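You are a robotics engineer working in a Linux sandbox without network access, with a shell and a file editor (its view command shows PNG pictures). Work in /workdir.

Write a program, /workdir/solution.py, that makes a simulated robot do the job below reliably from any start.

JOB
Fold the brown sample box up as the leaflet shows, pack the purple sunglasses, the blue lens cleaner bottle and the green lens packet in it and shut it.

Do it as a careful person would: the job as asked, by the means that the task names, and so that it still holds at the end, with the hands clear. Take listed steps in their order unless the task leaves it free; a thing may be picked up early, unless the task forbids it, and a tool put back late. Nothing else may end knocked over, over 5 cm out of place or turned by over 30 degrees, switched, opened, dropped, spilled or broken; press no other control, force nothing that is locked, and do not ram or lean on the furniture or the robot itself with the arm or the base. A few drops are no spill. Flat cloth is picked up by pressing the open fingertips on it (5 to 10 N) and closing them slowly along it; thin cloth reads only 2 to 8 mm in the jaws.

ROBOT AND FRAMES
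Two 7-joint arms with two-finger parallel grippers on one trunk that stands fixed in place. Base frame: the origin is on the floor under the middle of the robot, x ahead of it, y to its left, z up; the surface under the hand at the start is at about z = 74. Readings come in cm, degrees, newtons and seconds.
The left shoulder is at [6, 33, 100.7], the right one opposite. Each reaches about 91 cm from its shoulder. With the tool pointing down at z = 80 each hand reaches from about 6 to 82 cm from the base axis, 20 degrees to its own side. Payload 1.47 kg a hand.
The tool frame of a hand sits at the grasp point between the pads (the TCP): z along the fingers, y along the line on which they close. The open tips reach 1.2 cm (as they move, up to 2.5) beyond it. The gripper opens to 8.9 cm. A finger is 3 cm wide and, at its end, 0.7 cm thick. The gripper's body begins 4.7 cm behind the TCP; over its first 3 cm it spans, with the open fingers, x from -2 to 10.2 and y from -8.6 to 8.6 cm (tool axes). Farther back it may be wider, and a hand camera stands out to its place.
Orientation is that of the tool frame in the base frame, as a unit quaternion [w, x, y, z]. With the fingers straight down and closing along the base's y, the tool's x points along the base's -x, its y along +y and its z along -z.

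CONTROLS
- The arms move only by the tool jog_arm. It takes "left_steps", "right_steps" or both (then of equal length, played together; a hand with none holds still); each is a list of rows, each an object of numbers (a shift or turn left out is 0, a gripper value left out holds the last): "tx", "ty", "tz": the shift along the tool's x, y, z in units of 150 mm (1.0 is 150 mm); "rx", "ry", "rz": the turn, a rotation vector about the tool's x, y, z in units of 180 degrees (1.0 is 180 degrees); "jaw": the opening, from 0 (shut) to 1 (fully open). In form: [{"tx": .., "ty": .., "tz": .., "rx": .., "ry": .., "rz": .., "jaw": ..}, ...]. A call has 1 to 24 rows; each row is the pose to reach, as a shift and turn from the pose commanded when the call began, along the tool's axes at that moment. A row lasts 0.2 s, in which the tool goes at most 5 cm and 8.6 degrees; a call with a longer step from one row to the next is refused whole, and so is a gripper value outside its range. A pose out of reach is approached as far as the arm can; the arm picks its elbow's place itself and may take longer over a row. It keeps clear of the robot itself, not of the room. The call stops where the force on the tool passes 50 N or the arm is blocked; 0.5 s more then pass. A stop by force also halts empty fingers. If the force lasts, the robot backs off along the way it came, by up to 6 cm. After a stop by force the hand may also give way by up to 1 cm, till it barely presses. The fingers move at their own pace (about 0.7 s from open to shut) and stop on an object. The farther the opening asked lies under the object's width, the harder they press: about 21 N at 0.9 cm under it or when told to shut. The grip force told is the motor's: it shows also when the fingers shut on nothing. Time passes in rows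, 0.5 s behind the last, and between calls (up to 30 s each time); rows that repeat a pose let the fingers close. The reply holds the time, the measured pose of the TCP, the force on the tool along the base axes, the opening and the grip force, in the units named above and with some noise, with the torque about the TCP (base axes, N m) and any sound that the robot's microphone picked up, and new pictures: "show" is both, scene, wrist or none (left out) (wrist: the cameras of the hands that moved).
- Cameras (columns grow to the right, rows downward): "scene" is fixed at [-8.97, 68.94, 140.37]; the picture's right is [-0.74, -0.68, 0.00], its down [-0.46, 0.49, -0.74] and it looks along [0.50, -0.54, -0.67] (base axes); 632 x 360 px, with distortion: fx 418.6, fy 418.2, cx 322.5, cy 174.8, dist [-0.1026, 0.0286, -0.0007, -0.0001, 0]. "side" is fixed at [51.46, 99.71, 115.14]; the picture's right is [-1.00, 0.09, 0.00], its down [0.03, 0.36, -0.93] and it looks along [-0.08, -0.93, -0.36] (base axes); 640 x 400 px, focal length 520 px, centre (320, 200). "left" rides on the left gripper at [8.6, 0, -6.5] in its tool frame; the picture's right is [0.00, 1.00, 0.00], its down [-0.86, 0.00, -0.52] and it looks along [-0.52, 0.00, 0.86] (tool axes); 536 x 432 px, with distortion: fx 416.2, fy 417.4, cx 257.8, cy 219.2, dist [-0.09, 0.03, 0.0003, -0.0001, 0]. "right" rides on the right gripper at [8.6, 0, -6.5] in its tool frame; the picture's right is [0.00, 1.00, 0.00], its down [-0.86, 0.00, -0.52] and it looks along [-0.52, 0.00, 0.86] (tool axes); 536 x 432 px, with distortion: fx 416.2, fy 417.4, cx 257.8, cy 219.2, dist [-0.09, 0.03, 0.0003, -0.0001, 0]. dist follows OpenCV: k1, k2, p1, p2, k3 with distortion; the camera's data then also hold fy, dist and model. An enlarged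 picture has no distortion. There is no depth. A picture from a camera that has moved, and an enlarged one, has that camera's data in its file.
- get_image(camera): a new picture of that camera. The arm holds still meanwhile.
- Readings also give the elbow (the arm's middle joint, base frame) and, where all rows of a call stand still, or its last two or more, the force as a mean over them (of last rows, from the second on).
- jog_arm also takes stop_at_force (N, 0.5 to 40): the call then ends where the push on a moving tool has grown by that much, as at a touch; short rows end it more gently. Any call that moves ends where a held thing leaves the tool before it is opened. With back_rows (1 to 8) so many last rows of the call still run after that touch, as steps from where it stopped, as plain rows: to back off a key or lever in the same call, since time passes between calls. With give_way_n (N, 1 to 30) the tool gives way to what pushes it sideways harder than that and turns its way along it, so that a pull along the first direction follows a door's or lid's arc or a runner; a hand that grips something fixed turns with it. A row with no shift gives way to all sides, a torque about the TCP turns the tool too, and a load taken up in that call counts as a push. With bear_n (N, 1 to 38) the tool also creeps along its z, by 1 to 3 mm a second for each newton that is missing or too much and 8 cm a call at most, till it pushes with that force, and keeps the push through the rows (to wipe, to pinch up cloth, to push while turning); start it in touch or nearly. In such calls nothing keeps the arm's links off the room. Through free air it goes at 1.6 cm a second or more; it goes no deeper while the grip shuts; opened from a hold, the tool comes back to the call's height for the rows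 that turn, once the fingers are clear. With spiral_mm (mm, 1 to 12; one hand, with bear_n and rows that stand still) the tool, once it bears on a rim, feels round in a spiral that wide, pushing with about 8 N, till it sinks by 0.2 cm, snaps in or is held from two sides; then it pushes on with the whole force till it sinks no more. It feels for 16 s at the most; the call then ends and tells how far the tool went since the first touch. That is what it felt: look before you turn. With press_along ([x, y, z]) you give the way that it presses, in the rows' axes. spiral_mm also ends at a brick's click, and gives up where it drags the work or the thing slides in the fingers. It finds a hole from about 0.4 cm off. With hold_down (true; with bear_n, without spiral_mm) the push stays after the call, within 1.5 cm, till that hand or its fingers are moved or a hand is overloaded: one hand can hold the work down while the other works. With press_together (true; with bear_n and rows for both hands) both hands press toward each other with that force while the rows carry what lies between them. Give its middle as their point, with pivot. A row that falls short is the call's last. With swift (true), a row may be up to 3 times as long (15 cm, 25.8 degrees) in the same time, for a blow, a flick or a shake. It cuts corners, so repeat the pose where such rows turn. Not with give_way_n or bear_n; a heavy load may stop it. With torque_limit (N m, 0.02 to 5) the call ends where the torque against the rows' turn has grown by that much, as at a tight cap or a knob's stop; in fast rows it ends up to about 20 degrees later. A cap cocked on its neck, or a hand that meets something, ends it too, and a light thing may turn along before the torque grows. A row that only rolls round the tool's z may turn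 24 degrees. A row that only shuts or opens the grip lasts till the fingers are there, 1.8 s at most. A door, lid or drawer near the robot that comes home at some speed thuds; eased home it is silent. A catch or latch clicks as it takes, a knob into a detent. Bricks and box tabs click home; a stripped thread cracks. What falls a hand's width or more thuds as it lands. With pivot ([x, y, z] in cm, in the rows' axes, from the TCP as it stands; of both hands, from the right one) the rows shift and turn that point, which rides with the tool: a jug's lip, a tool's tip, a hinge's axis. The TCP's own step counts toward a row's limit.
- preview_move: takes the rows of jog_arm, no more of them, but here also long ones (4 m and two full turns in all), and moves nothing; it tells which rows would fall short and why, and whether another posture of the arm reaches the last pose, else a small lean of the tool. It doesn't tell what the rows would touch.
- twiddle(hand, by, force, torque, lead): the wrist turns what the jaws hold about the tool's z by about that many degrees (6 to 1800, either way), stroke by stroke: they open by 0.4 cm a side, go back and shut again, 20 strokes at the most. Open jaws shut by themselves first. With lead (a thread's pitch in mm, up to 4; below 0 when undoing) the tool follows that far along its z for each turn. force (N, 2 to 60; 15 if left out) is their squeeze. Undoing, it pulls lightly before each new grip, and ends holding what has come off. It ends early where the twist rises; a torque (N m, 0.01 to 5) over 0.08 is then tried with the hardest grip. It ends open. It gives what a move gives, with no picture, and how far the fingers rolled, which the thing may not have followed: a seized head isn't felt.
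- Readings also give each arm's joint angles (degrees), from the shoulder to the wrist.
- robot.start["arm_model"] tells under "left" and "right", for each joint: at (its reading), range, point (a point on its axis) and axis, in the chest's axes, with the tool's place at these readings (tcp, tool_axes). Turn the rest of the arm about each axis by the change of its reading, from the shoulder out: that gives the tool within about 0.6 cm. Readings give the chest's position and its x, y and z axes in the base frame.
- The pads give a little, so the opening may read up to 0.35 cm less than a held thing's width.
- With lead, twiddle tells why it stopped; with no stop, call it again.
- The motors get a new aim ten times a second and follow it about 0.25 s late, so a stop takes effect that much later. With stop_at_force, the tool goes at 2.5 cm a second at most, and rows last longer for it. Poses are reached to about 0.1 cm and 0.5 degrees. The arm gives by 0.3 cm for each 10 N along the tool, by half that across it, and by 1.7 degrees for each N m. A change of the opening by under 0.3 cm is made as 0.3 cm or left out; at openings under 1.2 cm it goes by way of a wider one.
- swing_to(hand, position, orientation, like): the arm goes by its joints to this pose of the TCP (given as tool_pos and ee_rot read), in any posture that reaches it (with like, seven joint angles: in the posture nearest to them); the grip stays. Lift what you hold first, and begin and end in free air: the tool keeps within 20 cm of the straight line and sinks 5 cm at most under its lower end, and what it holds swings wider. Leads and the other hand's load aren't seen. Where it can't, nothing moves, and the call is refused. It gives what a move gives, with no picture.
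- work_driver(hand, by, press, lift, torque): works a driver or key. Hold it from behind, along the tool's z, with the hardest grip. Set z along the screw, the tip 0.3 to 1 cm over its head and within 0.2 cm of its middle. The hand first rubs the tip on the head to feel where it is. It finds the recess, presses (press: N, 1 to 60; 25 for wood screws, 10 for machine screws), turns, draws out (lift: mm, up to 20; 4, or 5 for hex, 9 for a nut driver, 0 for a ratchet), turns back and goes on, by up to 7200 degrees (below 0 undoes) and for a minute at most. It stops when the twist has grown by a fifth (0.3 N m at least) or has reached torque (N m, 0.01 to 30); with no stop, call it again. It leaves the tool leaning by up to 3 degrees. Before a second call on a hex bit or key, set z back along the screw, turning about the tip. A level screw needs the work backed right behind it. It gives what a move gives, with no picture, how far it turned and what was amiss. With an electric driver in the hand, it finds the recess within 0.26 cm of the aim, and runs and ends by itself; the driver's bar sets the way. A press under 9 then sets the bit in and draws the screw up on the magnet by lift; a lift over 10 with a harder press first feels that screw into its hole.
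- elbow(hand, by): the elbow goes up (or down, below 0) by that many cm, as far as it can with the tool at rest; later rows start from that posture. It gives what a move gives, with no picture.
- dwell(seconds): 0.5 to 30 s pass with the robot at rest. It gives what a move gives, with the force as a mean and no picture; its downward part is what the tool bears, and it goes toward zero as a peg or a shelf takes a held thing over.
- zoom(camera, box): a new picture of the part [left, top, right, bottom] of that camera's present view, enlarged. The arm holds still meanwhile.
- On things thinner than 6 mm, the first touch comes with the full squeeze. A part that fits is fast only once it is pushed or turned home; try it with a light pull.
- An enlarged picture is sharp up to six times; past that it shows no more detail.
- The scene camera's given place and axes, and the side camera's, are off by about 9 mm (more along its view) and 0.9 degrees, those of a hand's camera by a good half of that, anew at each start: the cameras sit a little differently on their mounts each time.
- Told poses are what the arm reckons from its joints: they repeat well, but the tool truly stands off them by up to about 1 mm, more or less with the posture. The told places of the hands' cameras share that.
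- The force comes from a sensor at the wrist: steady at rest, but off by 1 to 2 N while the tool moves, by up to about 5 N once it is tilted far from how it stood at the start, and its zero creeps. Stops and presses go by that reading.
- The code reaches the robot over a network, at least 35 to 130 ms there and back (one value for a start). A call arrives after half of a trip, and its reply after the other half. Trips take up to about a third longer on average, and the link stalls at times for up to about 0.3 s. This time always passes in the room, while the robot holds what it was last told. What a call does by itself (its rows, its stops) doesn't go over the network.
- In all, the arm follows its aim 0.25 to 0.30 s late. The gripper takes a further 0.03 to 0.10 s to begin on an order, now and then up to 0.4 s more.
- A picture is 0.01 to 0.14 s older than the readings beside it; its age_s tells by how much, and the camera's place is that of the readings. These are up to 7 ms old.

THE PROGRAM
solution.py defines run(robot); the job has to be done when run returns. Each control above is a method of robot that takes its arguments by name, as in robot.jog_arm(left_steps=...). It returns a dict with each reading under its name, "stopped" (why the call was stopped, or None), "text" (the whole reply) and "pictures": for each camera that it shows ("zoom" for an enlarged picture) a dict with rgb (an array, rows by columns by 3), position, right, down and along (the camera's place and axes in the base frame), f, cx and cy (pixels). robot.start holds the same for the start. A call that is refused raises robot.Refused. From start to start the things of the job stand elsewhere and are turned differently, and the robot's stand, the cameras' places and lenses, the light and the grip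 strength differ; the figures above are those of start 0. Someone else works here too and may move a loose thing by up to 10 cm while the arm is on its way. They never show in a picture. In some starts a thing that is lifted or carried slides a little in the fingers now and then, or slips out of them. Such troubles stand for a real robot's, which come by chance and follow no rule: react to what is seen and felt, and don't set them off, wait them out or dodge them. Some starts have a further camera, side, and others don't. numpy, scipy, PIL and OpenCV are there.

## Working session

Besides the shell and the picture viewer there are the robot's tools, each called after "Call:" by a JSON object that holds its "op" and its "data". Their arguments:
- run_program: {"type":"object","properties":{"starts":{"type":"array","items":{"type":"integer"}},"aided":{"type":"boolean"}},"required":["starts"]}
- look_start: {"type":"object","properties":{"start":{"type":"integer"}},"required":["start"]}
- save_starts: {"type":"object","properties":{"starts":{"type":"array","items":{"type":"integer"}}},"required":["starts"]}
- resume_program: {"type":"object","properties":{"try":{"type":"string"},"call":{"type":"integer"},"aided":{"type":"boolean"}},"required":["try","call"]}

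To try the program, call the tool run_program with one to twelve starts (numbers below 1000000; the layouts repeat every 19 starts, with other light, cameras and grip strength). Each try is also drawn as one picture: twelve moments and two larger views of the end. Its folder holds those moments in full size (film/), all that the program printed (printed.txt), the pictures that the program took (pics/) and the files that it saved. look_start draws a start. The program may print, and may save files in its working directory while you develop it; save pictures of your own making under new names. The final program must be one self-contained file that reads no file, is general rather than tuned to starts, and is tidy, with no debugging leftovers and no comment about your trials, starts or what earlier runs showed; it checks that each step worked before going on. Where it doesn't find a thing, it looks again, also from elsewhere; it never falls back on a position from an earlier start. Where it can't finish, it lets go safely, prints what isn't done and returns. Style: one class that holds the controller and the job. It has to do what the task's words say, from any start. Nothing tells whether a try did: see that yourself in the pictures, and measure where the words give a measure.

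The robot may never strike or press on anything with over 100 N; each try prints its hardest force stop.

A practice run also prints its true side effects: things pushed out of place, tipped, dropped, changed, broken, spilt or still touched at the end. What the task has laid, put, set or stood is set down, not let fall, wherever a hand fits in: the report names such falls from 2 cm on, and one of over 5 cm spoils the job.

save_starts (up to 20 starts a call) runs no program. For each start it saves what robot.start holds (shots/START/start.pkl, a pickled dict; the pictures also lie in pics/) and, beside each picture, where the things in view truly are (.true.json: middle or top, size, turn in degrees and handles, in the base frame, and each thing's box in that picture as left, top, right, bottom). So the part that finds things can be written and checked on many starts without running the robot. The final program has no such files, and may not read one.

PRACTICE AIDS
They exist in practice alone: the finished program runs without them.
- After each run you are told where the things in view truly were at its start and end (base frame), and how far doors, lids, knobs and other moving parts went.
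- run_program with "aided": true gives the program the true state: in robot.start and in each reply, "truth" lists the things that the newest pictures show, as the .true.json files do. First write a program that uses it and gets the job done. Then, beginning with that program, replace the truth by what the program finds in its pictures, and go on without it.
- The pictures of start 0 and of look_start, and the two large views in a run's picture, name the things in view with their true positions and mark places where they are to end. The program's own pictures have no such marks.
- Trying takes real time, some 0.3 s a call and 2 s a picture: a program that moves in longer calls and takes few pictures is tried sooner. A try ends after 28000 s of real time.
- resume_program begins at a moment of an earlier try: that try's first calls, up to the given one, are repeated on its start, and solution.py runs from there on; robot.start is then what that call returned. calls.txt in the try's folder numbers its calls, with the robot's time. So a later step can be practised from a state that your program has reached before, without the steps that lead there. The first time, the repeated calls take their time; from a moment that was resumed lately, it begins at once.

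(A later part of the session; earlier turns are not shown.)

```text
truly, at the end (base frame, cm): brown sample box middle [38.8, 14.2, 74.1], turned -90.0 degrees; purple sunglasses middle [36.1, 14.5, 76.1], turned 90.0 degrees; brown sample box inside top [38.9, 14.2, 74.3], turned -90.0 degrees; blue lens cleaner bottle middle [43.2, 16.6, 75.4], turned 180.0 degrees; green lens packet middle [42.1, 9.5, 75.2], turned -90.0 degrees; brown sample box right lid wing middle [39.2, 5.6, 76.8], turned to 93.8 degrees (shut 90.0, open 0.0); brown sample box left lid wing middle [39.2, 22.7, 76.8], turned to 95.4 degrees (shut 90.0, open 0.0); brown sample box right side middle [38.8, 5.0, 76.4], turned to 90.3 degrees (shut 90.0, open 0.0); brown sample box left side middle [38.8, 23.3, 76.4], turned to 90.3 degrees (shut 90.0, open 0.0); brown sample box right back ear middle [45.8, 7.6, 76.4], turned to 90.8 degrees (shut 90.0, open 0.0); brown sample box left back ear middle [45.8, 20.8, 76.4], turned to 90.7 degrees (shut 90.0, open 0.0); brown sample box lid middle [39.5, 14.2, 78.5], turned to 93.7 degrees (shut 90.0, open 0.0); brown sample box right front ear middle [31.7, 7.9, 76.4], turned to 89.6 degrees (shut 90.0, open 0.0); brown sample box left front ear middle [31.7, 20.5, 76.4], turned to 89.6 degrees (shut 90.0, open 0.0); brown sample box wall top middle [31.7, 14.2, 78.6], turned to 91.9 degrees (shut 90.0, open 0.0); brown sample box back wall middle [46.3, 14.2, 76.4], turned to 87.4 degrees (shut 90.0, open 0.0)
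truly, parts that move: brown sample box left side turns from 90 (shut) to 0 (open) degrees: 0 at the start, 0 to 150.4 on the way, 90.3 at the end; brown sample box left front ear turns from 90 (shut) to 0 (open) degrees: -0 at the start, -43.4 to 141.4 on the way, 89.6 at the end; brown sample box front wall turns from 90 (shut) to 0 (open) degrees: -0 at the start, -0 to 92 on the way, 89.4 at the end; brown sample box wall top turns from 90 (shut) to 0 (open) degrees: -0 at the start, -0 to 97.4 on the way, 91.9 at the end; purple sunglasses inner arm turns from 0 (shut) to 86 (open) degrees: -0 at the start, -0 to 0.1 on the way, -0 at the end; purple sunglasses outer arm turns from 0 (shut) to 86 (open) degrees: 0.6 at the start, 0.2 to 1.1 on the way, 0.7 at the end; brown sample box inner wall turns from 90 (shut) to 0 (open) degrees: 0 at the start, 0 to 109.5 on the way, 87.2 at the end; brown sample box left back ear turns from 90 (shut) to 0 (open) degrees: 0 at the start, -43.3 to 158.7 on the way, 90.7 at the end
The box is folded, packed and shut.

start 116: the program ran to its end; ended at 712 s after 370 calls; force stops 0; side effects: none; picture: runs/070_start116/film.png
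truly, at the start (base frame, cm): brown sample box middle [40.7, 22.7, 74.1], turned -87.0 degrees; purple sunglasses middle [40.6, -3.6, 76.3], turned 30.0 degrees; brown sample box inside top [40.8, 22.7, 74.3], turned -87.0 degrees; blue lens cleaner bottle middle [40.8, -13.1, 75.6], turned 33.0 degrees; green lens packet middle [48.2, -9.0, 75.4], turned 24.0 degrees; goods tray middle [43.0, -7.9, 74.5], turned 29.0 degrees; purple sunglasses inner arm middle [39.8, -2.8, 75.2], turned to -0.0 degrees (shut 0.0, open 86.0); purple sunglasses outer arm middle [40.3, -2.6, 74.8], turned to 0.6 degrees (shut 0.0, open 86.0); brown sample box front wall middle [31.0, 22.3, 74.1], turned to -0.0 degrees (shut 90.0, open 0.0); brown sample box left side middle [40.1, 34.1, 74.1], turned to 0.0 degrees (shut 90.0, open 0.0); brown sample box wall top middle [28.4, 22.1, 74.1], turned to -0.0 degrees (shut 90.0, open 0.0); brown sample box back wall middle [50.3, 23.1, 74.1], turned to -0.0 degrees (shut 90.0, open 0.0); brown sample box left front ear middle [30.2, 33.6, 74.1], turned to -0.0 degrees (shut 90.0, open 0.0); brown sample box inner wall middle [25.9, 22.0, 74.1], turned to 0.0 degrees (shut 90.0, open 0.0); brown sample box right side middle [41.2, 11.3, 74.1], turned to 0.0 degrees (shut 90.0, open 0.0); brown sample box left back ear middle [49.7, 34.5, 74.1], turned to 0.0 degrees (shut 90.0, open 0.0)
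truly, at the end (base frame, cm): brown sample box middle [37.7, 19.4, 74.1], turned -90.0 degrees; purple sunglasses middle [34.9, 19.5, 76.1], turned -88.0 degrees; brown sample box inside top [37.9, 19.4, 74.3], turned -90.0 degrees; blue lens cleaner bottle middle [42.2, 22.5, 75.4], turned -180.0 degrees; green lens packet middle [41.1, 14.7, 75.2], turned 90.0 degrees; brown sample box right lid wing middle [38.2, 10.8, 76.8], turned to 93.3 degrees (shut 90.0, open 0.0); brown sample box left lid wing middle [38.2, 27.9, 76.8], turned to 96.3 degrees (shut 90.0, open 0.0); brown sample box left side middle [37.8, 28.5, 76.4], turned to 90.5 degrees (shut 90.0, open 0.0); brown sample box right side middle [37.7, 10.2, 76.4], turned to 90.4 degrees (shut 90.0, open 0.0); brown sample box right back ear middle [44.8, 12.8, 76.4], turned to 89.7 degrees (shut 90.0, open 0.0); brown sample box left back ear middle [44.9, 25.9, 76.4], turned to 89.4 degrees (shut 90.0, open 0.0); brown sample box lid middle [38.4, 19.4, 78.5], turned to 93.8 degrees (shut 90.0, open 0.0); brown sample box right front ear middle [30.6, 13.1, 76.4], turned to 89.6 degrees (shut 90.0, open 0.0); brown sample box left front ear middle [30.7, 25.6, 76.4], turned to 89.6 degrees (shut 90.0, open 0.0); brown sample box wall top middle [30.6, 19.4, 78.6], turned to 91.5 degrees (shut 90.0, open 0.0); brown sample box back wall middle [45.3, 19.3, 76.4], turned to 87.3 degrees (shut 90.0, open 0.0)
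truly, parts that move: purple sunglasses inner arm turns from 0 (shut) to 86 (open) degrees: -0 at the start, -0 to 0.1 on the way, -0 at the end; purple sunglasses outer arm turns from 0 (shut) to 86 (open) degrees: 0.6 at the start, 0.4 to 1 on the way, 0.7 at the end; brown sample box front wall turns from 90 (shut) to 0 (open) degrees: -0 at the start, -0 to 90.8 on the way, 89.4 at the end; brown sample box left side turns from 90 (shut) to 0 (open) degrees: 0 at the start, 0 to 153.8 on the way, 90.5 at the end; brown sample box wall top turns from 90 (shut) to 0 (open) degrees: -0 at the start, -0 to 98.2 on the way, 91.5 at the end; brown sample box back wall turns from 90 (shut) to 0 (open) degrees: -0 at the start, -1.4 to 90.7 on the way, 87.3 at the end; brown sample box left front ear turns from 90 (shut) to 0 (open) degrees: -0 at the start, -55.9 to 141.9 on the way, 89.6 at the end; brown sample box inner wall turns from 90 (shut) to 0 (open) degrees: 0 at the start, 0 to 109.6 on the way, 87.6 at the end
The box is folded, packed and shut.

start 117: the program ran to its end; ended at 733 s after 382 calls; force stops 0; side effects: none; picture: runs/070_start117/film.png
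truly, at the start (base frame, cm): brown sample box middle [49.2, 25.2, 74.1], turned -111.0 degrees; purple sunglasses middle [54.7, -4.9, 76.3], turned -58.0 degrees; brown sample box inside top [49.3, 25.1, 74.3], turned -111.0 degrees; blue lens cleaner bottle middle [45.1, -5.5, 75.6], turned -54.0 degrees; green lens packet middle [49.5, -12.7, 75.4], turned -63.0 degrees; brown sample box right side middle [45.2, 14.5, 74.1], turned to 0.0 degrees (shut 90.0, open 0.0); brown sample box front wall middle [40.1, 28.6, 74.1], turned to -0.0 degrees (shut 90.0, open 0.0); brown sample box right front ear middle [35.9, 18.0, 74.1], turned to -0.0 degrees (shut 90.0, open 0.0); brown sample box wall top middle [37.7, 29.5, 74.1], turned to -0.0 degrees (shut 90.0, open 0.0); brown sample box back wall middle [58.2, 21.8, 74.1], turned to -0.0 degrees (shut 90.0, open 0.0); brown sample box right back ear middle [54.2, 11.1, 74.1], turned to 0.0 degrees (shut 90.0, open 0.0); brown sample box inner wall middle [35.3, 30.4, 74.1], turned to 0.0 degrees (shut 90.0, open 0.0); brown sample box left side middle [53.2, 35.9, 74.1], turned to 0.0 degrees (shut 90.0, open 0.0); brown sample box left front ear middle [43.9, 39.4, 74.1], turned to -0.0 degrees (shut 90.0, open 0.0); brown sample box left back ear middle [62.2, 32.5, 74.1], turned to 0.0 degrees (shut 90.0, open 0.0); brown sample box lid middle [66.8, 18.6, 74.1], turned to 0.0 degrees (shut 90.0, open 0.0)
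truly, at the end (base frame, cm): brown sample box middle [38.7, 19.9, 74.1], turned -90.0 degrees; purple sunglasses middle [36.1, 20.0, 76.1], turned -90.0 degrees; brown sample box inside top [38.9, 19.9, 74.3], turned -90.0 degrees; blue lens cleaner bottle middle [43.2, 22.5, 75.4], turned 180.0 degrees; green lens packet middle [42.0, 15.0, 75.2], turned -90.0 degrees; brown sample box right lid wing middle [39.2, 11.3, 76.8], turned to 92.9 degrees (shut 90.0, open 0.0); brown sample box left lid wing middle [39.2, 28.5, 76.8], turned to 93.4 degrees (shut 90.0, open 0.0); brown sample box right side middle [38.7, 10.8, 76.4], turned to 90.4 degrees (shut 90.0, open 0.0); brown sample box left side middle [38.7, 29.0, 76.4], turned to 90.5 degrees (shut 90.0, open 0.0); brown sample box right back ear middle [45.8, 13.3, 76.4], turned to 89.4 degrees (shut 90.0, open 0.0); brown sample box left back ear middle [45.8, 26.5, 76.4], turned to 89.4 degrees (shut 90.0, open 0.0); brown sample box lid middle [39.4, 19.9, 78.5], turned to 94.2 degrees (shut 90.0, open 0.0); brown sample box right front ear middle [31.6, 13.6, 76.4], turned to 89.6 degrees (shut 90.0, open 0.0); brown sample box left front ear middle [31.6, 26.2, 76.4], turned to 89.6 degrees (shut 90.0, open 0.0); brown sample box wall top middle [31.6, 19.9, 78.6], turned to 91.8 degrees (shut 90.0, open 0.0); brown sample box back wall middle [46.2, 19.9, 76.4], turned to 87.3 degrees (shut 90.0, open 0.0)
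truly, parts that move: brown sample box right side turns from 90 (shut) to 0 (open) degrees: 0 at the start, 0 to 150 on the way, 90.4 at the end; brown sample box front wall turns from 90 (shut) to 0 (open) degrees: -0 at the start, -0 to 91.4 on the way, 89.4 at the end; brown sample box right front ear turns from 90 (shut) to 0 (open) degrees: -0 at the start, -42 to 143.7 on the way, 89.6 at the end; brown sample box wall top turns from 90 (shut) to 0 (open) degrees: -0 at the start, -0 to 98.2 on the way, 91.8 at the end; brown sample box back wall turns from 90 (shut) to 0 (open) degrees: -0 at the start, -1.3 to 90.7 on the way, 87.3 at the end; brown sample box right back ear turns from 90 (shut) to 0 (open) degrees: 0 at the start, -41.9 to 161 on the way, 89.4 at the end; brown sample box inner wall turns from 90 (shut) to 0 (open) degrees: 0 at the start, -0.2 to 109.6 on the way, 87.3 at the end; brown sample box left side turns from 90 (shut) to 0 (open) degrees: 0 at the start, 0 to 154.6 on the way, 90.5 at the end
The box is folded, packed and shut.

start 118: the program ran to its end; ended at 701 s after 371 calls; force stops 0; side effects: none; picture: runs/070_start118/film.png
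truly, at the start (base frame, cm): brown sample box middle [37.3, 5.4, 74.1], turned -91.0 degrees; purple sunglasses middle [44.3, -25.7, 76.3], turned 115.0 degrees; brown sample box inside top [37.5, 5.4, 74.3], turned -91.0 degrees; blue lens cleaner bottle middle [53.8, -26.3, 75.6], turned 118.0 degrees; green lens packet middle [50.3, -18.5, 75.4], turned 109.0 degrees; brown sample box back wall middle [47.0, 5.3, 74.1], turned to -0.0 degrees (shut 90.0, open 0.0); brown sample box left back ear middle [47.1, 16.7, 74.1], turned to 0.0 degrees (shut 90.0, open 0.0); brown sample box lid middle [56.1, 5.2, 74.1], turned to 0.0 degrees (shut 90.0, open 0.0); purple sunglasses inner arm middle [43.5, -26.4, 75.2], turned to -0.0 degrees (shut 0.0, open 86.0); brown sample box left side middle [37.5, 16.9, 74.1], turned to 0.0 degrees (shut 90.0, open 0.0); purple sunglasses outer arm middle [43.3, -25.8, 74.8], turned to 0.6 degrees (shut 0.0, open 86.0); brown sample box left lid wing middle [56.6, 15.6, 74.1], turned to 0.0 degrees (shut 90.0, open 0.0); brown sample box right back ear middle [46.8, -6.1, 74.1], turned to 0.0 degrees (shut 90.0, open 0.0); goods tray middle [48.8, -23.6, 74.5], turned 114.0 degrees; brown sample box right side middle [37.1, -6.0, 74.1], turned to 0.0 degrees (shut 90.0, open 0.0); brown sample box right lid wing middle [56.3, -5.2, 74.1], turned to 0.0 degrees (shut 90.0, open 0.0)
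truly, at the end (base frame, cm): brown sample box middle [37.5, 11.9, 74.1], turned -90.0 degrees; purple sunglasses middle [34.9, 12.0, 76.1], turned 91.0 degrees; brown sample box inside top [37.6, 11.9, 74.3], turned -90.0 degrees; blue lens cleaner bottle middle [41.9, 14.7, 75.4], turned -180.0 degrees; green lens packet middle [40.9, 7.3, 75.2], turned 91.0 degrees; brown sample box left lid wing middle [37.9, 20.5, 76.8], turned to 94.0 degrees (shut 90.0, open 0.0); brown sample box right lid wing middle [37.9, 3.3, 76.8], turned to 93.0 degrees (shut 90.0, open 0.0); brown sample box left side middle [37.4, 21.0, 76.4], turned to 89.8 degrees (shut 90.0, open 0.0); brown sample box right side middle [37.5, 2.7, 76.4], turned to 89.9 degrees (shut 90.0, open 0.0); brown sample box right back ear middle [44.5, 5.3, 76.4], turned to 90.7 degrees (shut 90.0, open 0.0); brown sample box left back ear middle [44.5, 18.5, 76.4], turned to 90.6 degrees (shut 90.0, open 0.0); brown sample box lid middle [38.2, 11.9, 78.5], turned to 93.8 degrees (shut 90.0, open 0.0); brown sample box left front ear middle [30.4, 18.2, 76.4], turned to 89.6 degrees (shut 90.0, open 0.0); brown sample box right front ear middle [30.4, 5.6, 76.4], turned to 89.6 degrees (shut 90.0, open 0.0); brown sample box back wall middle [45.0, 11.9, 76.4], turned to 87.4 degrees (shut 90.0, open 0.0); brown sample box wall top middle [30.4, 11.9, 78.6], turned to 92.0 degrees (shut 90.0, open 0.0)
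truly, parts that move: brown sample box back wall turns from 90 (shut) to 0 (open) degrees: -0 at the start, -1.4 to 90.7 on the way, 87.4 at the end; brown sample box left back ear turns from 90 (shut) to 0 (open) degrees: 0 at the start, -48.8 to 159.1 on the way, 90.6 at the end; brown sample box lid turns from 90 (shut) to 0 (open) degrees: 0 at the start, -0.5 to 93.8 on the way, 93.8 at the end; purple sunglasses inner arm turns from 0 (shut) to 86 (open) degrees: -0 at the start, -0 to 0.1 on the way, -0 at the end; brown sample box left side turns from 90 (shut) to 0 (open) degrees: 0 at the start, 0 to 151.8 on the way, 89.8 at the end; purple sunglasses outer arm turns from 0 (shut) to 86 (open) degrees: 0.6 at the start, 0.1 to 1 on the way, 0.7 at the end; brown sample box left lid wing turns from 90 (shut) to 0 (open) degrees: 0 at the start, 0 to 172 on the way, 94 at the end; brown sample box right back ear turns from 90 (shut) to 0 (open) degrees: 0 at the start, -52 to 160 on the way, 90.7 at the end
The box is folded, packed and shut.

start 119: the program ran to its end; ended at 781 s after 412 calls; force stops 0; side effects: none; picture: runs/070_start119/film.png
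truly, at the start (base frame, cm): brown sample box middle [46.0, 26.7, 74.1], turned -4.0 degrees; purple sunglasses middle [55.0, -9.7, 76.3], turned -35.0 degrees; brown sample box inside top [46.0, 26.9, 74.3], turned -4.0 degrees; blue lens cleaner bottle middle [46.4, -14.0, 75.6], turned -31.0 degrees; green lens packet middle [53.3, -18.9, 75.4], turned -40.0 degrees; brown sample box left side middle [34.6, 27.6, 74.1], turned to 0.0 degrees (shut 90.0, open 0.0); brown sample box front wall middle [45.3, 17.0, 74.1], turned to -0.0 degrees (shut 90.0, open 0.0); brown sample box left front ear middle [33.9, 17.7, 74.1], turned to -0.0 degrees (shut 90.0, open 0.0); brown sample box wall top middle [45.1, 14.5, 74.1], turned to -0.0 degrees (shut 90.0, open 0.0); brown sample box back wall middle [46.8, 36.3, 74.1], turned to -0.0 degrees (shut 90.0, open 0.0); goods tray middle [52.1, -13.7, 74.5], turned -35.0 degrees; brown sample box inner wall middle [44.9, 11.9, 74.1], turned to 0.0 degrees (shut 90.0, open 0.0); brown sample box left back ear middle [35.4, 37.2, 74.1], turned to 0.0 degrees (shut 90.0, open 0.0); purple sunglasses inner arm middle [55.3, -8.7, 75.2], turned to -0.0 degrees (shut 0.0, open 86.0); brown sample box right side middle [57.4, 25.8, 74.1], turned to 0.0 degrees (shut 90.0, open 0.0); purple sunglasses outer arm middle [55.8, -9.1, 74.8], turned to 0.6 degrees (shut 0.0, open 86.0)
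truly, at the end (base frame, cm): brown sample box middle [37.7, 13.4, 74.1], turned -90.0 degrees; purple sunglasses middle [34.9, 13.5, 76.1], turned -89.0 degrees; brown sample box inside top [37.9, 13.4, 74.3], turned -90.0 degrees; blue lens cleaner bottle middle [42.2, 16.1, 75.4], turned 180.0 degrees; green lens packet middle [40.7, 8.6, 75.2], turned -90.0 degrees; brown sample box left lid wing middle [38.2, 22.0, 76.8], turned to 93.7 degrees (shut 90.0, open 0.0); brown sample box right lid wing middle [38.2, 4.8, 76.8], turned to 94.7 degrees (shut 90.0, open 0.0); brown sample box left side middle [37.8, 22.6, 76.4], turned to 89.8 degrees (shut 90.0, open 0.0); brown sample box right side middle [37.7, 4.2, 76.4], turned to 89.6 degrees (shut 90.0, open 0.0); brown sample box right back ear middle [44.8, 6.8, 76.4], turned to 90.3 degrees (shut 90.0, open 0.0); brown sample box left back ear middle [44.8, 20.0, 76.4], turned to 90.4 degrees (shut 90.0, open 0.0); brown sample box lid middle [38.4, 13.4, 78.5], turned to 93.7 degrees (shut 90.0, open 0.0); brown sample box left front ear middle [30.7, 19.7, 76.4], turned to 89.6 degrees (shut 90.0, open 0.0); brown sample box right front ear middle [30.6, 7.1, 76.4], turned to 89.6 degrees (shut 90.0, open 0.0); brown sample box wall top middle [30.6, 13.4, 78.6], turned to 91.1 degrees (shut 90.0, open 0.0); brown sample box back wall middle [45.2, 13.4, 76.4], turned to 87.4 degrees (shut 90.0, open 0.0)
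truly, parts that move: brown sample box left side turns from 90 (shut) to 0 (open) degrees: 0 at the start, 0 to 150.9 on the way, 89.8 at the end; brown sample box front wall turns from 90 (shut) to 0 (open) degrees: -0 at the start, -0 to 91.4 on the way, 89.3 at the end; brown sample box left front ear turns from 90 (shut) to 0 (open) degrees: -0 at the start, -45.5 to 141.8 on the way, 89.6 at the end; brown sample box wall top turns from 90 (shut) to 0 (open) degrees: -0 at the start, -0.1 to 98.2 on the way, 91.1 at the end; brown sample box back wall turns from 90 (shut) to 0 (open) degrees: -0 at the start, -1.5 to 90.7 on the way, 87.4 at the end; brown sample box inner wall turns from 90 (shut) to 0 (open) degrees: 0 at the start, -0.1 to 110.1 on the way, 87.9 at the end; brown sample box left back ear turns from 90 (shut) to 0 (open) degrees: 0 at the start, -45.5 to 156.9 on the way, 90.4 at the end; purple sunglasses inner arm turns from 0 (shut) to 86 (open) degrees: -0 at the start, -0 to 0.1 on the way, -0 at the end
transfer is broken off: a finger came down on something
The box is folded, packed and shut.

start 120: the program ran to its end; ended at 741 s after 384 calls; force stops 0; side effects: none; picture: runs/070_start120/film.png
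truly, at the start (base frame, cm): brown sample box middle [39.5, 20.3, 74.1], turned -36.0 degrees; purple sunglasses middle [49.9, -20.3, 76.3], turned 156.0 degrees; brown sample box inside top [39.6, 20.5, 74.3], turned -36.0 degrees; blue lens cleaner bottle middle [57.4, -14.4, 75.6], turned 160.0 degrees; green lens packet middle [49.7, -10.9, 75.4], turned 151.0 degrees; purple sunglasses inner arm middle [49.7, -21.3, 75.2], turned to -0.0 degrees (shut 0.0, open 86.0); purple sunglasses outer arm middle [49.2, -21.0, 74.8], turned to 0.6 degrees (shut 0.0, open 86.0); goods tray middle [51.9, -15.8, 74.5], turned 156.0 degrees; brown sample box right side middle [48.7, 13.5, 74.1], turned to 0.0 degrees (shut 90.0, open 0.0); brown sample box front wall middle [33.8, 12.5, 74.1], turned to -0.0 degrees (shut 90.0, open 0.0); brown sample box right front ear middle [42.8, 5.6, 74.1], turned to -0.0 degrees (shut 90.0, open 0.0); brown sample box back wall middle [45.3, 28.1, 74.1], turned to -0.0 degrees (shut 90.0, open 0.0); brown sample box right back ear middle [54.4, 21.3, 74.1], turned to 0.0 degrees (shut 90.0, open 0.0); brown sample box wall top middle [32.2, 10.5, 74.1], turned to -0.0 degrees (shut 90.0, open 0.0); brown sample box inner wall middle [30.7, 8.4, 74.1], turned to 0.0 degrees (shut 90.0, open 0.0); brown sample box left side middle [30.3, 27.1, 74.1], turned to 0.0 degrees (shut 90.0, open 0.0)
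truly, at the end (base frame, cm): brown sample box middle [37.8, 12.1, 74.1], turned -90.0 degrees; purple sunglasses middle [35.1, 12.4, 76.1], turned 90.0 degrees; brown sample box inside top [37.9, 12.1, 74.3], turned -90.0 degrees; blue lens cleaner bottle middle [42.2, 14.7, 75.4], turned -180.0 degrees; green lens packet middle [41.1, 7.2, 75.2], turned 89.0 degrees; brown sample box left lid wing middle [38.2, 20.7, 76.7], turned to 94.0 degrees (shut 90.0, open 0.0); brown sample box right lid wing middle [38.3, 3.5, 76.7], turned to 94.6 degrees (shut 90.0, open 0.0); brown sample box left side middle [37.8, 21.2, 76.4], turned to 90.1 degrees (shut 90.0, open 0.0); brown sample box right side middle [37.8, 2.9, 76.4], turned to 89.5 degrees (shut 90.0, open 0.0); brown sample box left back ear middle [44.9, 18.7, 76.4], turned to 89.4 degrees (shut 90.0, open 0.0); brown sample box right back ear middle [44.9, 5.5, 76.4], turned to 89.4 degrees (shut 90.0, open 0.0); brown sample box lid middle [38.5, 12.1, 78.4], turned to 94.5 degrees (shut 90.0, open 0.0); brown sample box left front ear middle [30.7, 18.4, 76.4], turned to 89.6 degrees (shut 90.0, open 0.0); brown sample box right front ear middle [30.7, 5.8, 76.4], turned to 89.6 degrees (shut 90.0, open 0.0); brown sample box wall top middle [30.7, 12.1, 78.7], turned to 86.5 degrees (shut 90.0, open 0.0); brown sample box back wall middle [45.3, 12.1, 76.4], turned to 87.3 degrees (shut 90.0, open 0.0)
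truly, parts that move: purple sunglasses inner arm turns from 0 (shut) to 86 (open) degrees: -0 at the start, -0 to 0.1 on the way, -0 at the end; purple sunglasses outer arm turns from 0 (shut) to 86 (open) degrees: 0.6 at the start, 0 to 1 on the way, 0.7 at the end; brown sample box right side turns from 90 (shut) to 0 (open) degrees: 0 at the start, 0 to 149.9 on the way, 89.5 at the end; brown sample box front wall turns from 90 (shut) to 0 (open) degrees: -0 at the start, -0 to 92 on the way, 89.3 at the end; brown sample box right front ear turns from 90 (shut) to 0 (open) degrees: -0 at the start, -41.8 to 141.5 on the way, 89.6 at the end; brown sample box back wall turns from 90 (shut) to 0 (open) degrees: -0 at the start, -1.4 to 90.7 on the way, 87.3 at the end; brown sample box right back ear turns from 90 (shut) to 0 (open) degrees: 0 at the start, -41.8 to 158.2 on the way, 89.4 at the end; brown sample box wall top turns from 90 (shut) to 0 (open) degrees: -0 at the start, -0 to 98.3 on the way, 86.5 at the end
The box is folded, packed and shut.

start 121: the program ran to its end; ended at 740 s after 389 calls; force stops 1, the hardest at 50 N; side effects: none; picture: runs/070_start121/film.png
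truly, at the start (base frame, cm): brown sample box middle [41.4, 15.5, 74.1], turned -92.0 degrees; purple sunglasses middle [33.6, -15.5, 76.3], turned 104.0 degrees; brown sample box inside top [41.6, 15.5, 74.3], turned -92.0 degrees; blue lens cleaner bottle middle [42.9, -17.9, 75.6], turned 108.0 degrees; green lens packet middle [40.9, -9.7, 75.4], turned 99.0 degrees; brown sample box left side middle [41.7, 26.9, 74.1], turned to 0.0 degrees (shut 90.0, open 0.0); brown sample box left front ear middle [31.8, 27.2, 74.1], turned to -0.0 degrees (shut 90.0, open 0.0); brown sample box front wall middle [31.7, 15.8, 74.1], turned to -0.0 degrees (shut 90.0, open 0.0); brown sample box left back ear middle [51.3, 26.6, 74.1], turned to 0.0 degrees (shut 90.0, open 0.0); brown sample box back wall middle [51.1, 15.3, 74.1], turned to -0.0 degrees (shut 90.0, open 0.0); goods tray middle [38.4, -14.4, 74.5], turned 104.0 degrees; brown sample box wall top middle [29.1, 15.9, 74.1], turned to -0.0 degrees (shut 90.0, open 0.0); purple sunglasses inner arm middle [32.7, -16.1, 75.2], turned to -0.0 degrees (shut 0.0, open 86.0); brown sample box inner wall middle [26.6, 16.0, 74.1], turned to 0.0 degrees (shut 90.0, open 0.0); brown sample box right side middle [41.1, 4.1, 74.1], turned to 0.0 degrees (shut 90.0, open 0.0); brown sample box right front ear middle [31.1, 4.4, 74.1], turned to -0.0 degrees (shut 90.0, open 0.0)
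truly, at the end (base frame, cm): brown sample box middle [37.6, 11.8, 74.1], turned -90.0 degrees; purple sunglasses middle [35.0, 12.1, 76.1], turned 89.0 degrees; brown sample box inside top [37.8, 11.8, 74.3], turned -90.0 degrees; brown sample box left lid wing middle [38.2, 20.4, 76.8], turned to 93.4 degrees (shut 90.0, open 0.0); brown sample box right lid wing middle [38.0, 3.2, 76.8], turned to 93.0 degrees (shut 90.0, open 0.0); brown sample box left side middle [37.7, 21.0, 76.4], turned to 89.4 degrees (shut 90.0, open 0.0); brown sample box right side middle [37.6, 2.6, 76.4], turned to 89.4 degrees (shut 90.0, open 0.0); brown sample box right back ear middle [44.7, 5.1, 76.4], turned to 89.4 degrees (shut 90.0, open 0.0); brown sample box left back ear middle [44.8, 18.4, 76.4], turned to 89.4 degrees (shut 90.0, open 0.0); brown sample box lid middle [38.3, 11.8, 78.5], turned to 94.0 degrees (shut 90.0, open 0.0); brown sample box left front ear middle [30.6, 18.2, 76.4], turned to 89.6 degrees (shut 90.0, open 0.0); brown sample box wall top middle [30.5, 11.9, 78.7], turned to 87.8 degrees (shut 90.0, open 0.0); brown sample box back wall middle [45.2, 11.8, 76.4], turned to 87.3 degrees (shut 90.0, open 0.0); brown sample box lid flap middle [31.4, 11.9, 76.5], turned to 85.6 degrees (shut 90.0, open 0.0); brown sample box inner wall middle [30.9, 11.9, 76.5], turned to 91.3 degrees (shut 90.0, open 0.0); purple sunglasses inner arm middle [34.0, 11.8, 75.0], turned to -0.0 degrees (shut 0.0, open 86.0)
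truly, parts that move: brown sample box left side turns from 90 (shut) to 0 (open) degrees: 0 at the start, 0 to 152.5 on the way, 89.4 at the end; brown sample box left front ear turns from 90 (shut) to 0 (open) degrees: -0 at the start, -51.4 to 143 on the way, 89.6 at the end; brown sample box front wall turns from 90 (shut) to 0 (open) degrees: -0 at the start, -0 to 90.8 on the way, 89.3 at the end; brown sample box left back ear turns from 90 (shut) to 0 (open) degrees: 0 at the start, -51.3 to 158 on the way, 89.4 at the end; brown sample box back wall turns from 90 (shut) to 0 (open) degrees: -0 at the start, -1.5 to 90.7 on the way, 87.3 at the end; brown sample box wall top turns from 90 (shut) to 0 (open) degrees: -0 at the start, -0 to 98.4 on the way, 87.8 at the end; purple sunglasses inner arm turns from 0 (shut) to 86 (open) degrees: -0 at the start, -0 to 0.1 on the way, -0 at the end; brown sample box inner wall turns from 90 (shut) to 0 (open) degrees: 0 at the start, 0 to 109.9 on the way, 91.3 at the end
lock_front is broken off: stopped in row 2 (left hand): the force on the tool passed its limit at 50 N (the readings are from after the stop); the commanded pose is now the measured one
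The box is folded, packed and shut.
```

```bash
cd /workdir && md5sum solution.py && ls runs | tail -20 && ls runs/070_start114 && cat runs/070_start114/printed.txt | head -50 && cat tools/mont.py
```

```text
5ea6aa19578e18fd88a0cf2c61e2c67c  solution.py
062_start31
063_start31
064_start31
065_start31
066_start31
067_start31
068_start31
069_start31
070_start110
070_start111
070_start112
070_start113
070_start114
070_start115
070_start116
070_start117
070_start118
070_start119
070_start120
070_start121
calls.txt
film
film.png
pics
printed.txt
solution.py
lay_out is broken off: the flat box could not be laid out for folding
Not done: laying the flat box out; folding the side walls and their ears; locking the front wall; folding the back wall and the lid; packing the sunglasses, the bottle and the packet; shutting the lid
import sys, numpy as np, cv2
def mont(ims, cols, scale=1.0, labels=None):
    ims=[cv2.resize(i,None,fx=scale,fy=scale,interpolation=cv2.INTER_AREA if scale<1 else cv2.INTER_CUBIC) for i in ims]
    h=max(i.shape[0] for i in ims); w=max(i.shape[1] for i in ims)
    rows=(len(ims)+cols-1)//cols
    out=np.zeros((rows*h,cols*w,3),np.uint8)
    for k,i in enumerate(ims):
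        r,c=divmod(k,cols); out[r*h:r*h+i.shape[0],c*w:c*w+i.shape[1]]=i
        if labels: cv2.putText(out,str(labels[k]),(c*w+4,r*h+16),0,0.5,(0,255,255),1,cv2.LINE_AA)
    return out
if __name__=='__main__':
    out,cols,scale=sys.argv[1],int(sys.argv[2]),float(sys.argv[3])
    fs=sys.argv[4:]
    cv2.imwrite(out,mont([cv2.imread(f) for f in fs],cols,scale,[f[-28:] for f in fs]))
```

```bash
cd /workdir && cat src/e_place.py
```

```text
    # ---------------------------------------------------------------- laying the blank out

    def find_blank(self, views):
        """Find the flat blank, wherever it lies and however it is turned."""
        card = cv2.erode(self.top_view(views, 'card').astype(np.uint8), np.ones((15, 15), np.uint8))
        count, _, stats, middles = cv2.connectedComponentsWithStats(card)
        if count < 2:
            return False
        column, row = middles[1 + stats[1:, cv2.CC_STAT_AREA].argmax()]
        middle = GRID[int(row), int(column)]
        trials = []
        for yaw in range(-270, 90, 30):
            x, y, _ = middle - turn(Z, yaw) @ (5 * Y)
            trials.append(self.align(views, {**self.box, 'x': x, 'y': y, 'yaw': yaw}, dict(x=2, y=2, yaw=10)))
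        self.box = max(trials, key=lambda trial: trial[1])[0]
        self.box['yaw'] = wrap(self.box['yaw'] + 90) - 90
        return self.fit(views, dict(x=2, y=2, yaw=5), (20, 12, 6, 3), calibrate=True) > 0.8

    def survey(self):
        """Look over the whole table from both sides and find the blank. Returns the views."""
        for x, inward in ((45, 0), (50, 10), (40, 15)):
            self.swing('left', (vec(x, 52 - inward, self.box['z'] + 42), down(Y), FULL_OPEN))
            self.swing('right', (vec(45, inward - 25, self.box['z'] + 42), down(-Y), FULL_OPEN))
            views = [self.look(hand) for hand in HANDS]
            if self.find_blank(views):
                return views
        raise RuntimeError('the flat box was not found')

    def obstacles(self, views):
        """Find the table's front edge. Returns the cells of the table that are taken by other things."""
        bare = self.top_view(views, 'table')
        own = draw(bare.shape, [(panel[:, 1::-1] - GRID[0, 0, 1::-1]) / CELL for panel in corners(self.box).values()])
        own = cv2.dilate(own, np.ones((5, 5), np.uint8)) > 0
        others = self.top_view(views, 'lit') & ~bare & ~own
        votes = (bare.astype(float) - (~bare & ~own))[:, np.abs(GRID[0, :, 1] - 20) < 30].sum(1)
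        self.table_edge = float(GRID[np.cumsum(votes)[:int(45 / CELL)].argmin(), 0, 0] + CELL / 2)
        others &= GRID[..., 0] > self.table_edge + 1.5
        return cv2.morphologyEx(others.astype(np.uint8), cv2.MORPH_OPEN, np.ones((3, 3), np.uint8)) > 0

    def work_place(self, taken):
        """Where the blank is folded: beside the tray, its front over the table's edge, its lid to the back."""
        beside = taken & (GRID[..., 0] < self.table_edge + 43) & (GRID[..., 1] < self.box['y'] - 3)
        return vec(max(self.table_edge + 15.6, 36.5), GRID[beside][:, 1].max(initial=-3) + 18, -90)

    def drag_path(self, taken, goal):
        """Poses (x, y, yaw) that take the blank to the goal by the shortest way that is clear."""
        room = cv2.distanceTransform((~taken & (GRID[..., 0] > self.table_edge - 7)).astype(np.uint8), cv2.DIST_L2, 5) * CELL
        outline = np.concatenate([points[::2] for points, _ in EDGES.values()]) @ (1, 1j, 0)
        start = vec(self.box['x'], self.box['y'], self.box['yaw'])

        def cost(path):
            points = path[:, :1] + 1j * path[:, 1:2] + outline * np.exp(1j * np.radians(path[:, 2:]))
            cells = (np.stack([points.imag, points.real], -1) - GRID[0, 0, 1::-1]) / CELL
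            gaps = sample(room, np.clip(cells, 0, vec(*room.shape[::-1]) - 1)).min(1)
            steps = np.linalg.norm(np.diff(path * (1, 1, 0.2), axis=0), axis=1)
            return float(steps @ (1 + 5 * np.maximum(2.2 - gaps[1:], 0) ** 2) + 300 * max(min(gaps[0], 1.2) - gaps.min(), 0))

        vias = [(start + goal) / 2] + [start + (goal - start) * (along, along, turned) + (dx, dy, 0)
                                       for along in (0, 0.5, 1) for turned in (0, 0.5, 1)
                                       for dx in (-4, 0, 4) for dy in (0, 3, 6, 10, 14)]
        return min((np.vstack([np.linspace(start, via, 13), np.linspace(via, goal, 13)[1:]]) for via in vias), key=cost)

    def drag(self, path):
        """Slide the blank along the path under two pressing fingers. Returns without moving it if it has gone."""
        path = path[(np.abs(path[:, 2] - path[0, 2]) <= 56) & (np.abs(np.diff(path, axis=0, prepend=0)).max(1) > 1e-6)]
        middle = (path[0, 2] + path[-1, 2]) / 2

        def finger(hand, place, height):
            outward = -SIDE_OF[hand] * Y
            rotation = down(outward, outward, 18)
            point = vec(*place[:2], self.box['z'] + CARD + height) + 11.5 * turn(Z, place[2] - middle) @ outward
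            return point - rotation @ tip(rotation, -Z), rotation, 0

        self.move({hand: [finger(hand, path[0], 14), finger(hand, path[0], 2.5)] for hand in HANDS})
        if self.covered([self.look(hand) for hand in HANDS]) > 0.93:
            zero = {hand: self.force(hand) for hand in HANDS}
            felt = {hand: self.touch(hand, finger(hand, path[0], -1.5)) - 1.5 for hand in HANDS}
            self.move({hand: [finger(hand, path[0], felt[hand] - 0.5)] * 3 for hand in HANDS})
            depth = {hand: np.clip(6.5 / max(self.felt(hand, zero[hand])[2], 1), 0.3, 1.1) for hand in HANDS}
            lag = path[-1] - path[len(path) // 2]
            length = np.linalg.norm(lag * (1, 1, 0.2))
            lag *= min(0.25 + 0.6 * length, 1.3) / length
            places = [path[0], *path[::2], path[-1] + lag]
            self.move({hand: [finger(hand, place, felt[hand] - depth[hand]) for place in places] for hand in HANDS}, step=1.5)
            self.note('dragged')
        self.lift(*HANDS, by=14)

    def lay_out(self):
        """Bring the blank to the work place, and learn there how the cameras sit on the hands."""
        for _ in range(7):
            views = self.survey()
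            taken = self.obstacles(views)
            self.work = goal = self.work_place(taken)
            miss = vec(self.box['x'], self.box['y'], self.box['yaw']) - goal
            self.note('miss', miss, goal)
            if -0.8 < miss[0] < 1.5 and -1 < miss[1] < 2.5 and abs(miss[2]) < 4:
                for point, camera in ((vec(12, 12, 27), vec(0.26, 0.97, 0)), (vec(13, 3, 24), X)):
                    for hand, sx in SIDE_OF.items():
                        self.travel(hand, self.pose(point * (sx, 1, 1), down(camera * (sx, 1, 1)), opening=FULL_OPEN))
                    views += [self.look(hand) for hand in HANDS]
                if self.fit(views, dict(x=1, y=1, yaw=2), (20, 10, 5, 3), calibrate=True) > 0.8:
                    ahead = self.obstacles(views[:2]) & (GRID[..., 0] > goal[0] + 20) & (np.abs(GRID[..., 1] - goal[1]) < 10)
                    self.room_ahead = GRID[ahead][:, 0].min(initial=100)
                    return
            else:
                self.attempt(self.drag, self.drag_path(taken, goal))
        raise RuntimeError('the flat box could not be laid out for folding')
```

```bash
cd /workdir && ls runs/070_start114/pics | head -100; cat runs/070_start114/calls.txt | cut -c1-200 | head -110
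```

```text
000_left.json
000_left.png
000_right.json
000_right.png
000_scene.json
000_scene.png
000_side.json
000_side.png
005_left.json
005_left.png
006_right.json
006_right.png
009_left.json
009_left.png
010_right.json
010_right.png
023_left.json
023_left.png
024_right.json
024_right.png
027_left.json
027_left.png
028_right.json
028_right.png
041_left.json
041_left.png
042_right.json
042_right.png
045_left.json
045_left.png
046_right.json
046_right.png
059_left.json
059_left.png
060_right.json
060_right.png
063_left.json
063_left.png
064_right.json
064_right.png
077_left.json
077_left.png
078_right.json
078_right.png
081_left.json
081_left.png
082_right.json
082_right.png
094_left.json
094_left.png
095_right.json
095_right.png
098_left.json
098_left.png
099_right.json
099_right.png
111_left.json
111_left.png
112_right.json
112_right.png
114_left.json
114_left.png
115_right.json
115_right.png
1 5.0 s swing_to
2 10.8 s swing_to
3 10.9 s get_image
4 11.1 s get_image
5 15.9 s jog_arm
6 16.0 s get_image
7 16.1 s get_image
8 19.0 s jog_arm
9 21.6 s jog_arm
10 22.8 s jog_arm
11 26.6 s jog_arm
12 28.3 s jog_arm
13 30.9 s swing_to
14 33.1 s jog_arm
15 35.1 s swing_to
16 36.6 s jog_arm
17 36.7 s get_image
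18 36.8 s get_image
19 41.6 s jog_arm
20 41.7 s get_image
21 41.8 s get_image
22 44.6 s jog_arm
23 47.4 s jog_arm
24 48.6 s jog_arm
25 52.1 s jog_arm
26 53.9 s jog_arm
27 55.9 s swing_to
28 57.4 s jog_arm
29 59.5 s swing_to
30 61.2 s jog_arm
31 61.2 s get_image
32 61.4 s get_image
33 66.0 s jog_arm
34 66.1 s get_image
35 66.2 s get_image
36 68.8 s jog_arm
37 71.6 s jog_arm
38 72.8 s jog_arm
39 76.7 s jog_arm
40 78.5 s jog_arm
41 80.6 s swing_to
42 82.0 s jog_arm
43 84.0 s swing_to
44 85.5 s jog_arm
45 85.5 s get_image
46 85.7 s get_image
47 90.2 s jog_arm
48 90.3 s get_image
49 90.4 s get_image
50 93.0 s jog_arm
51 95.6 s jog_arm
52 96.9 s jog_arm
53 99.6 s jog_arm
54 101.2 s jog_arm
55 104.0 s swing_to
56 106.3 s jog_arm
57 108.3 s swing_to
58 109.7 s jog_arm
59 109.8 s get_image
60 109.9 s get_image
61 114.6 s jog_arm
62 114.8 s get_image
63 114.9 s get_image
64 117.7 s jog_arm
65 120.4 s jog_arm
66 121.6 s jog_arm
67 125.3 s jog_arm
68 126.9 s jog_arm
69 129.1 s swing_to
70 130.5 s jog_arm
71 132.5 s swing_to
72 133.9 s jog_arm
73 134.0 s get_image
74 134.1 s get_image
75 138.8 s jog_arm
76 138.9 s get_image
77 139.0 s get_image
78 141.6 s jog_arm
79 144.4 s jog_arm
80 145.7 s jog_arm
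81 148.1 s jog_arm
82 149.8 s jog_arm
83 151.9 s swing_to
84 153.4 s jog_arm
85 155.5 s swing_to
86 157.0 s jog_arm
87 157.1 s get_image
88 157.2 s get_image
89 161.6 s jog_arm
90 161.7 s get_image
91 161.8 s get_image
92 164.4 s jog_arm
93 167.2 s jog_arm
94 168.5 s jog_arm
95 172.1 s jog_arm
96 173.9 s jog_arm
97 175.0 s jog_arm
98 176.8 s jog_arm
99 177.8 s jog_arm
100 179.7 s jog_arm
```

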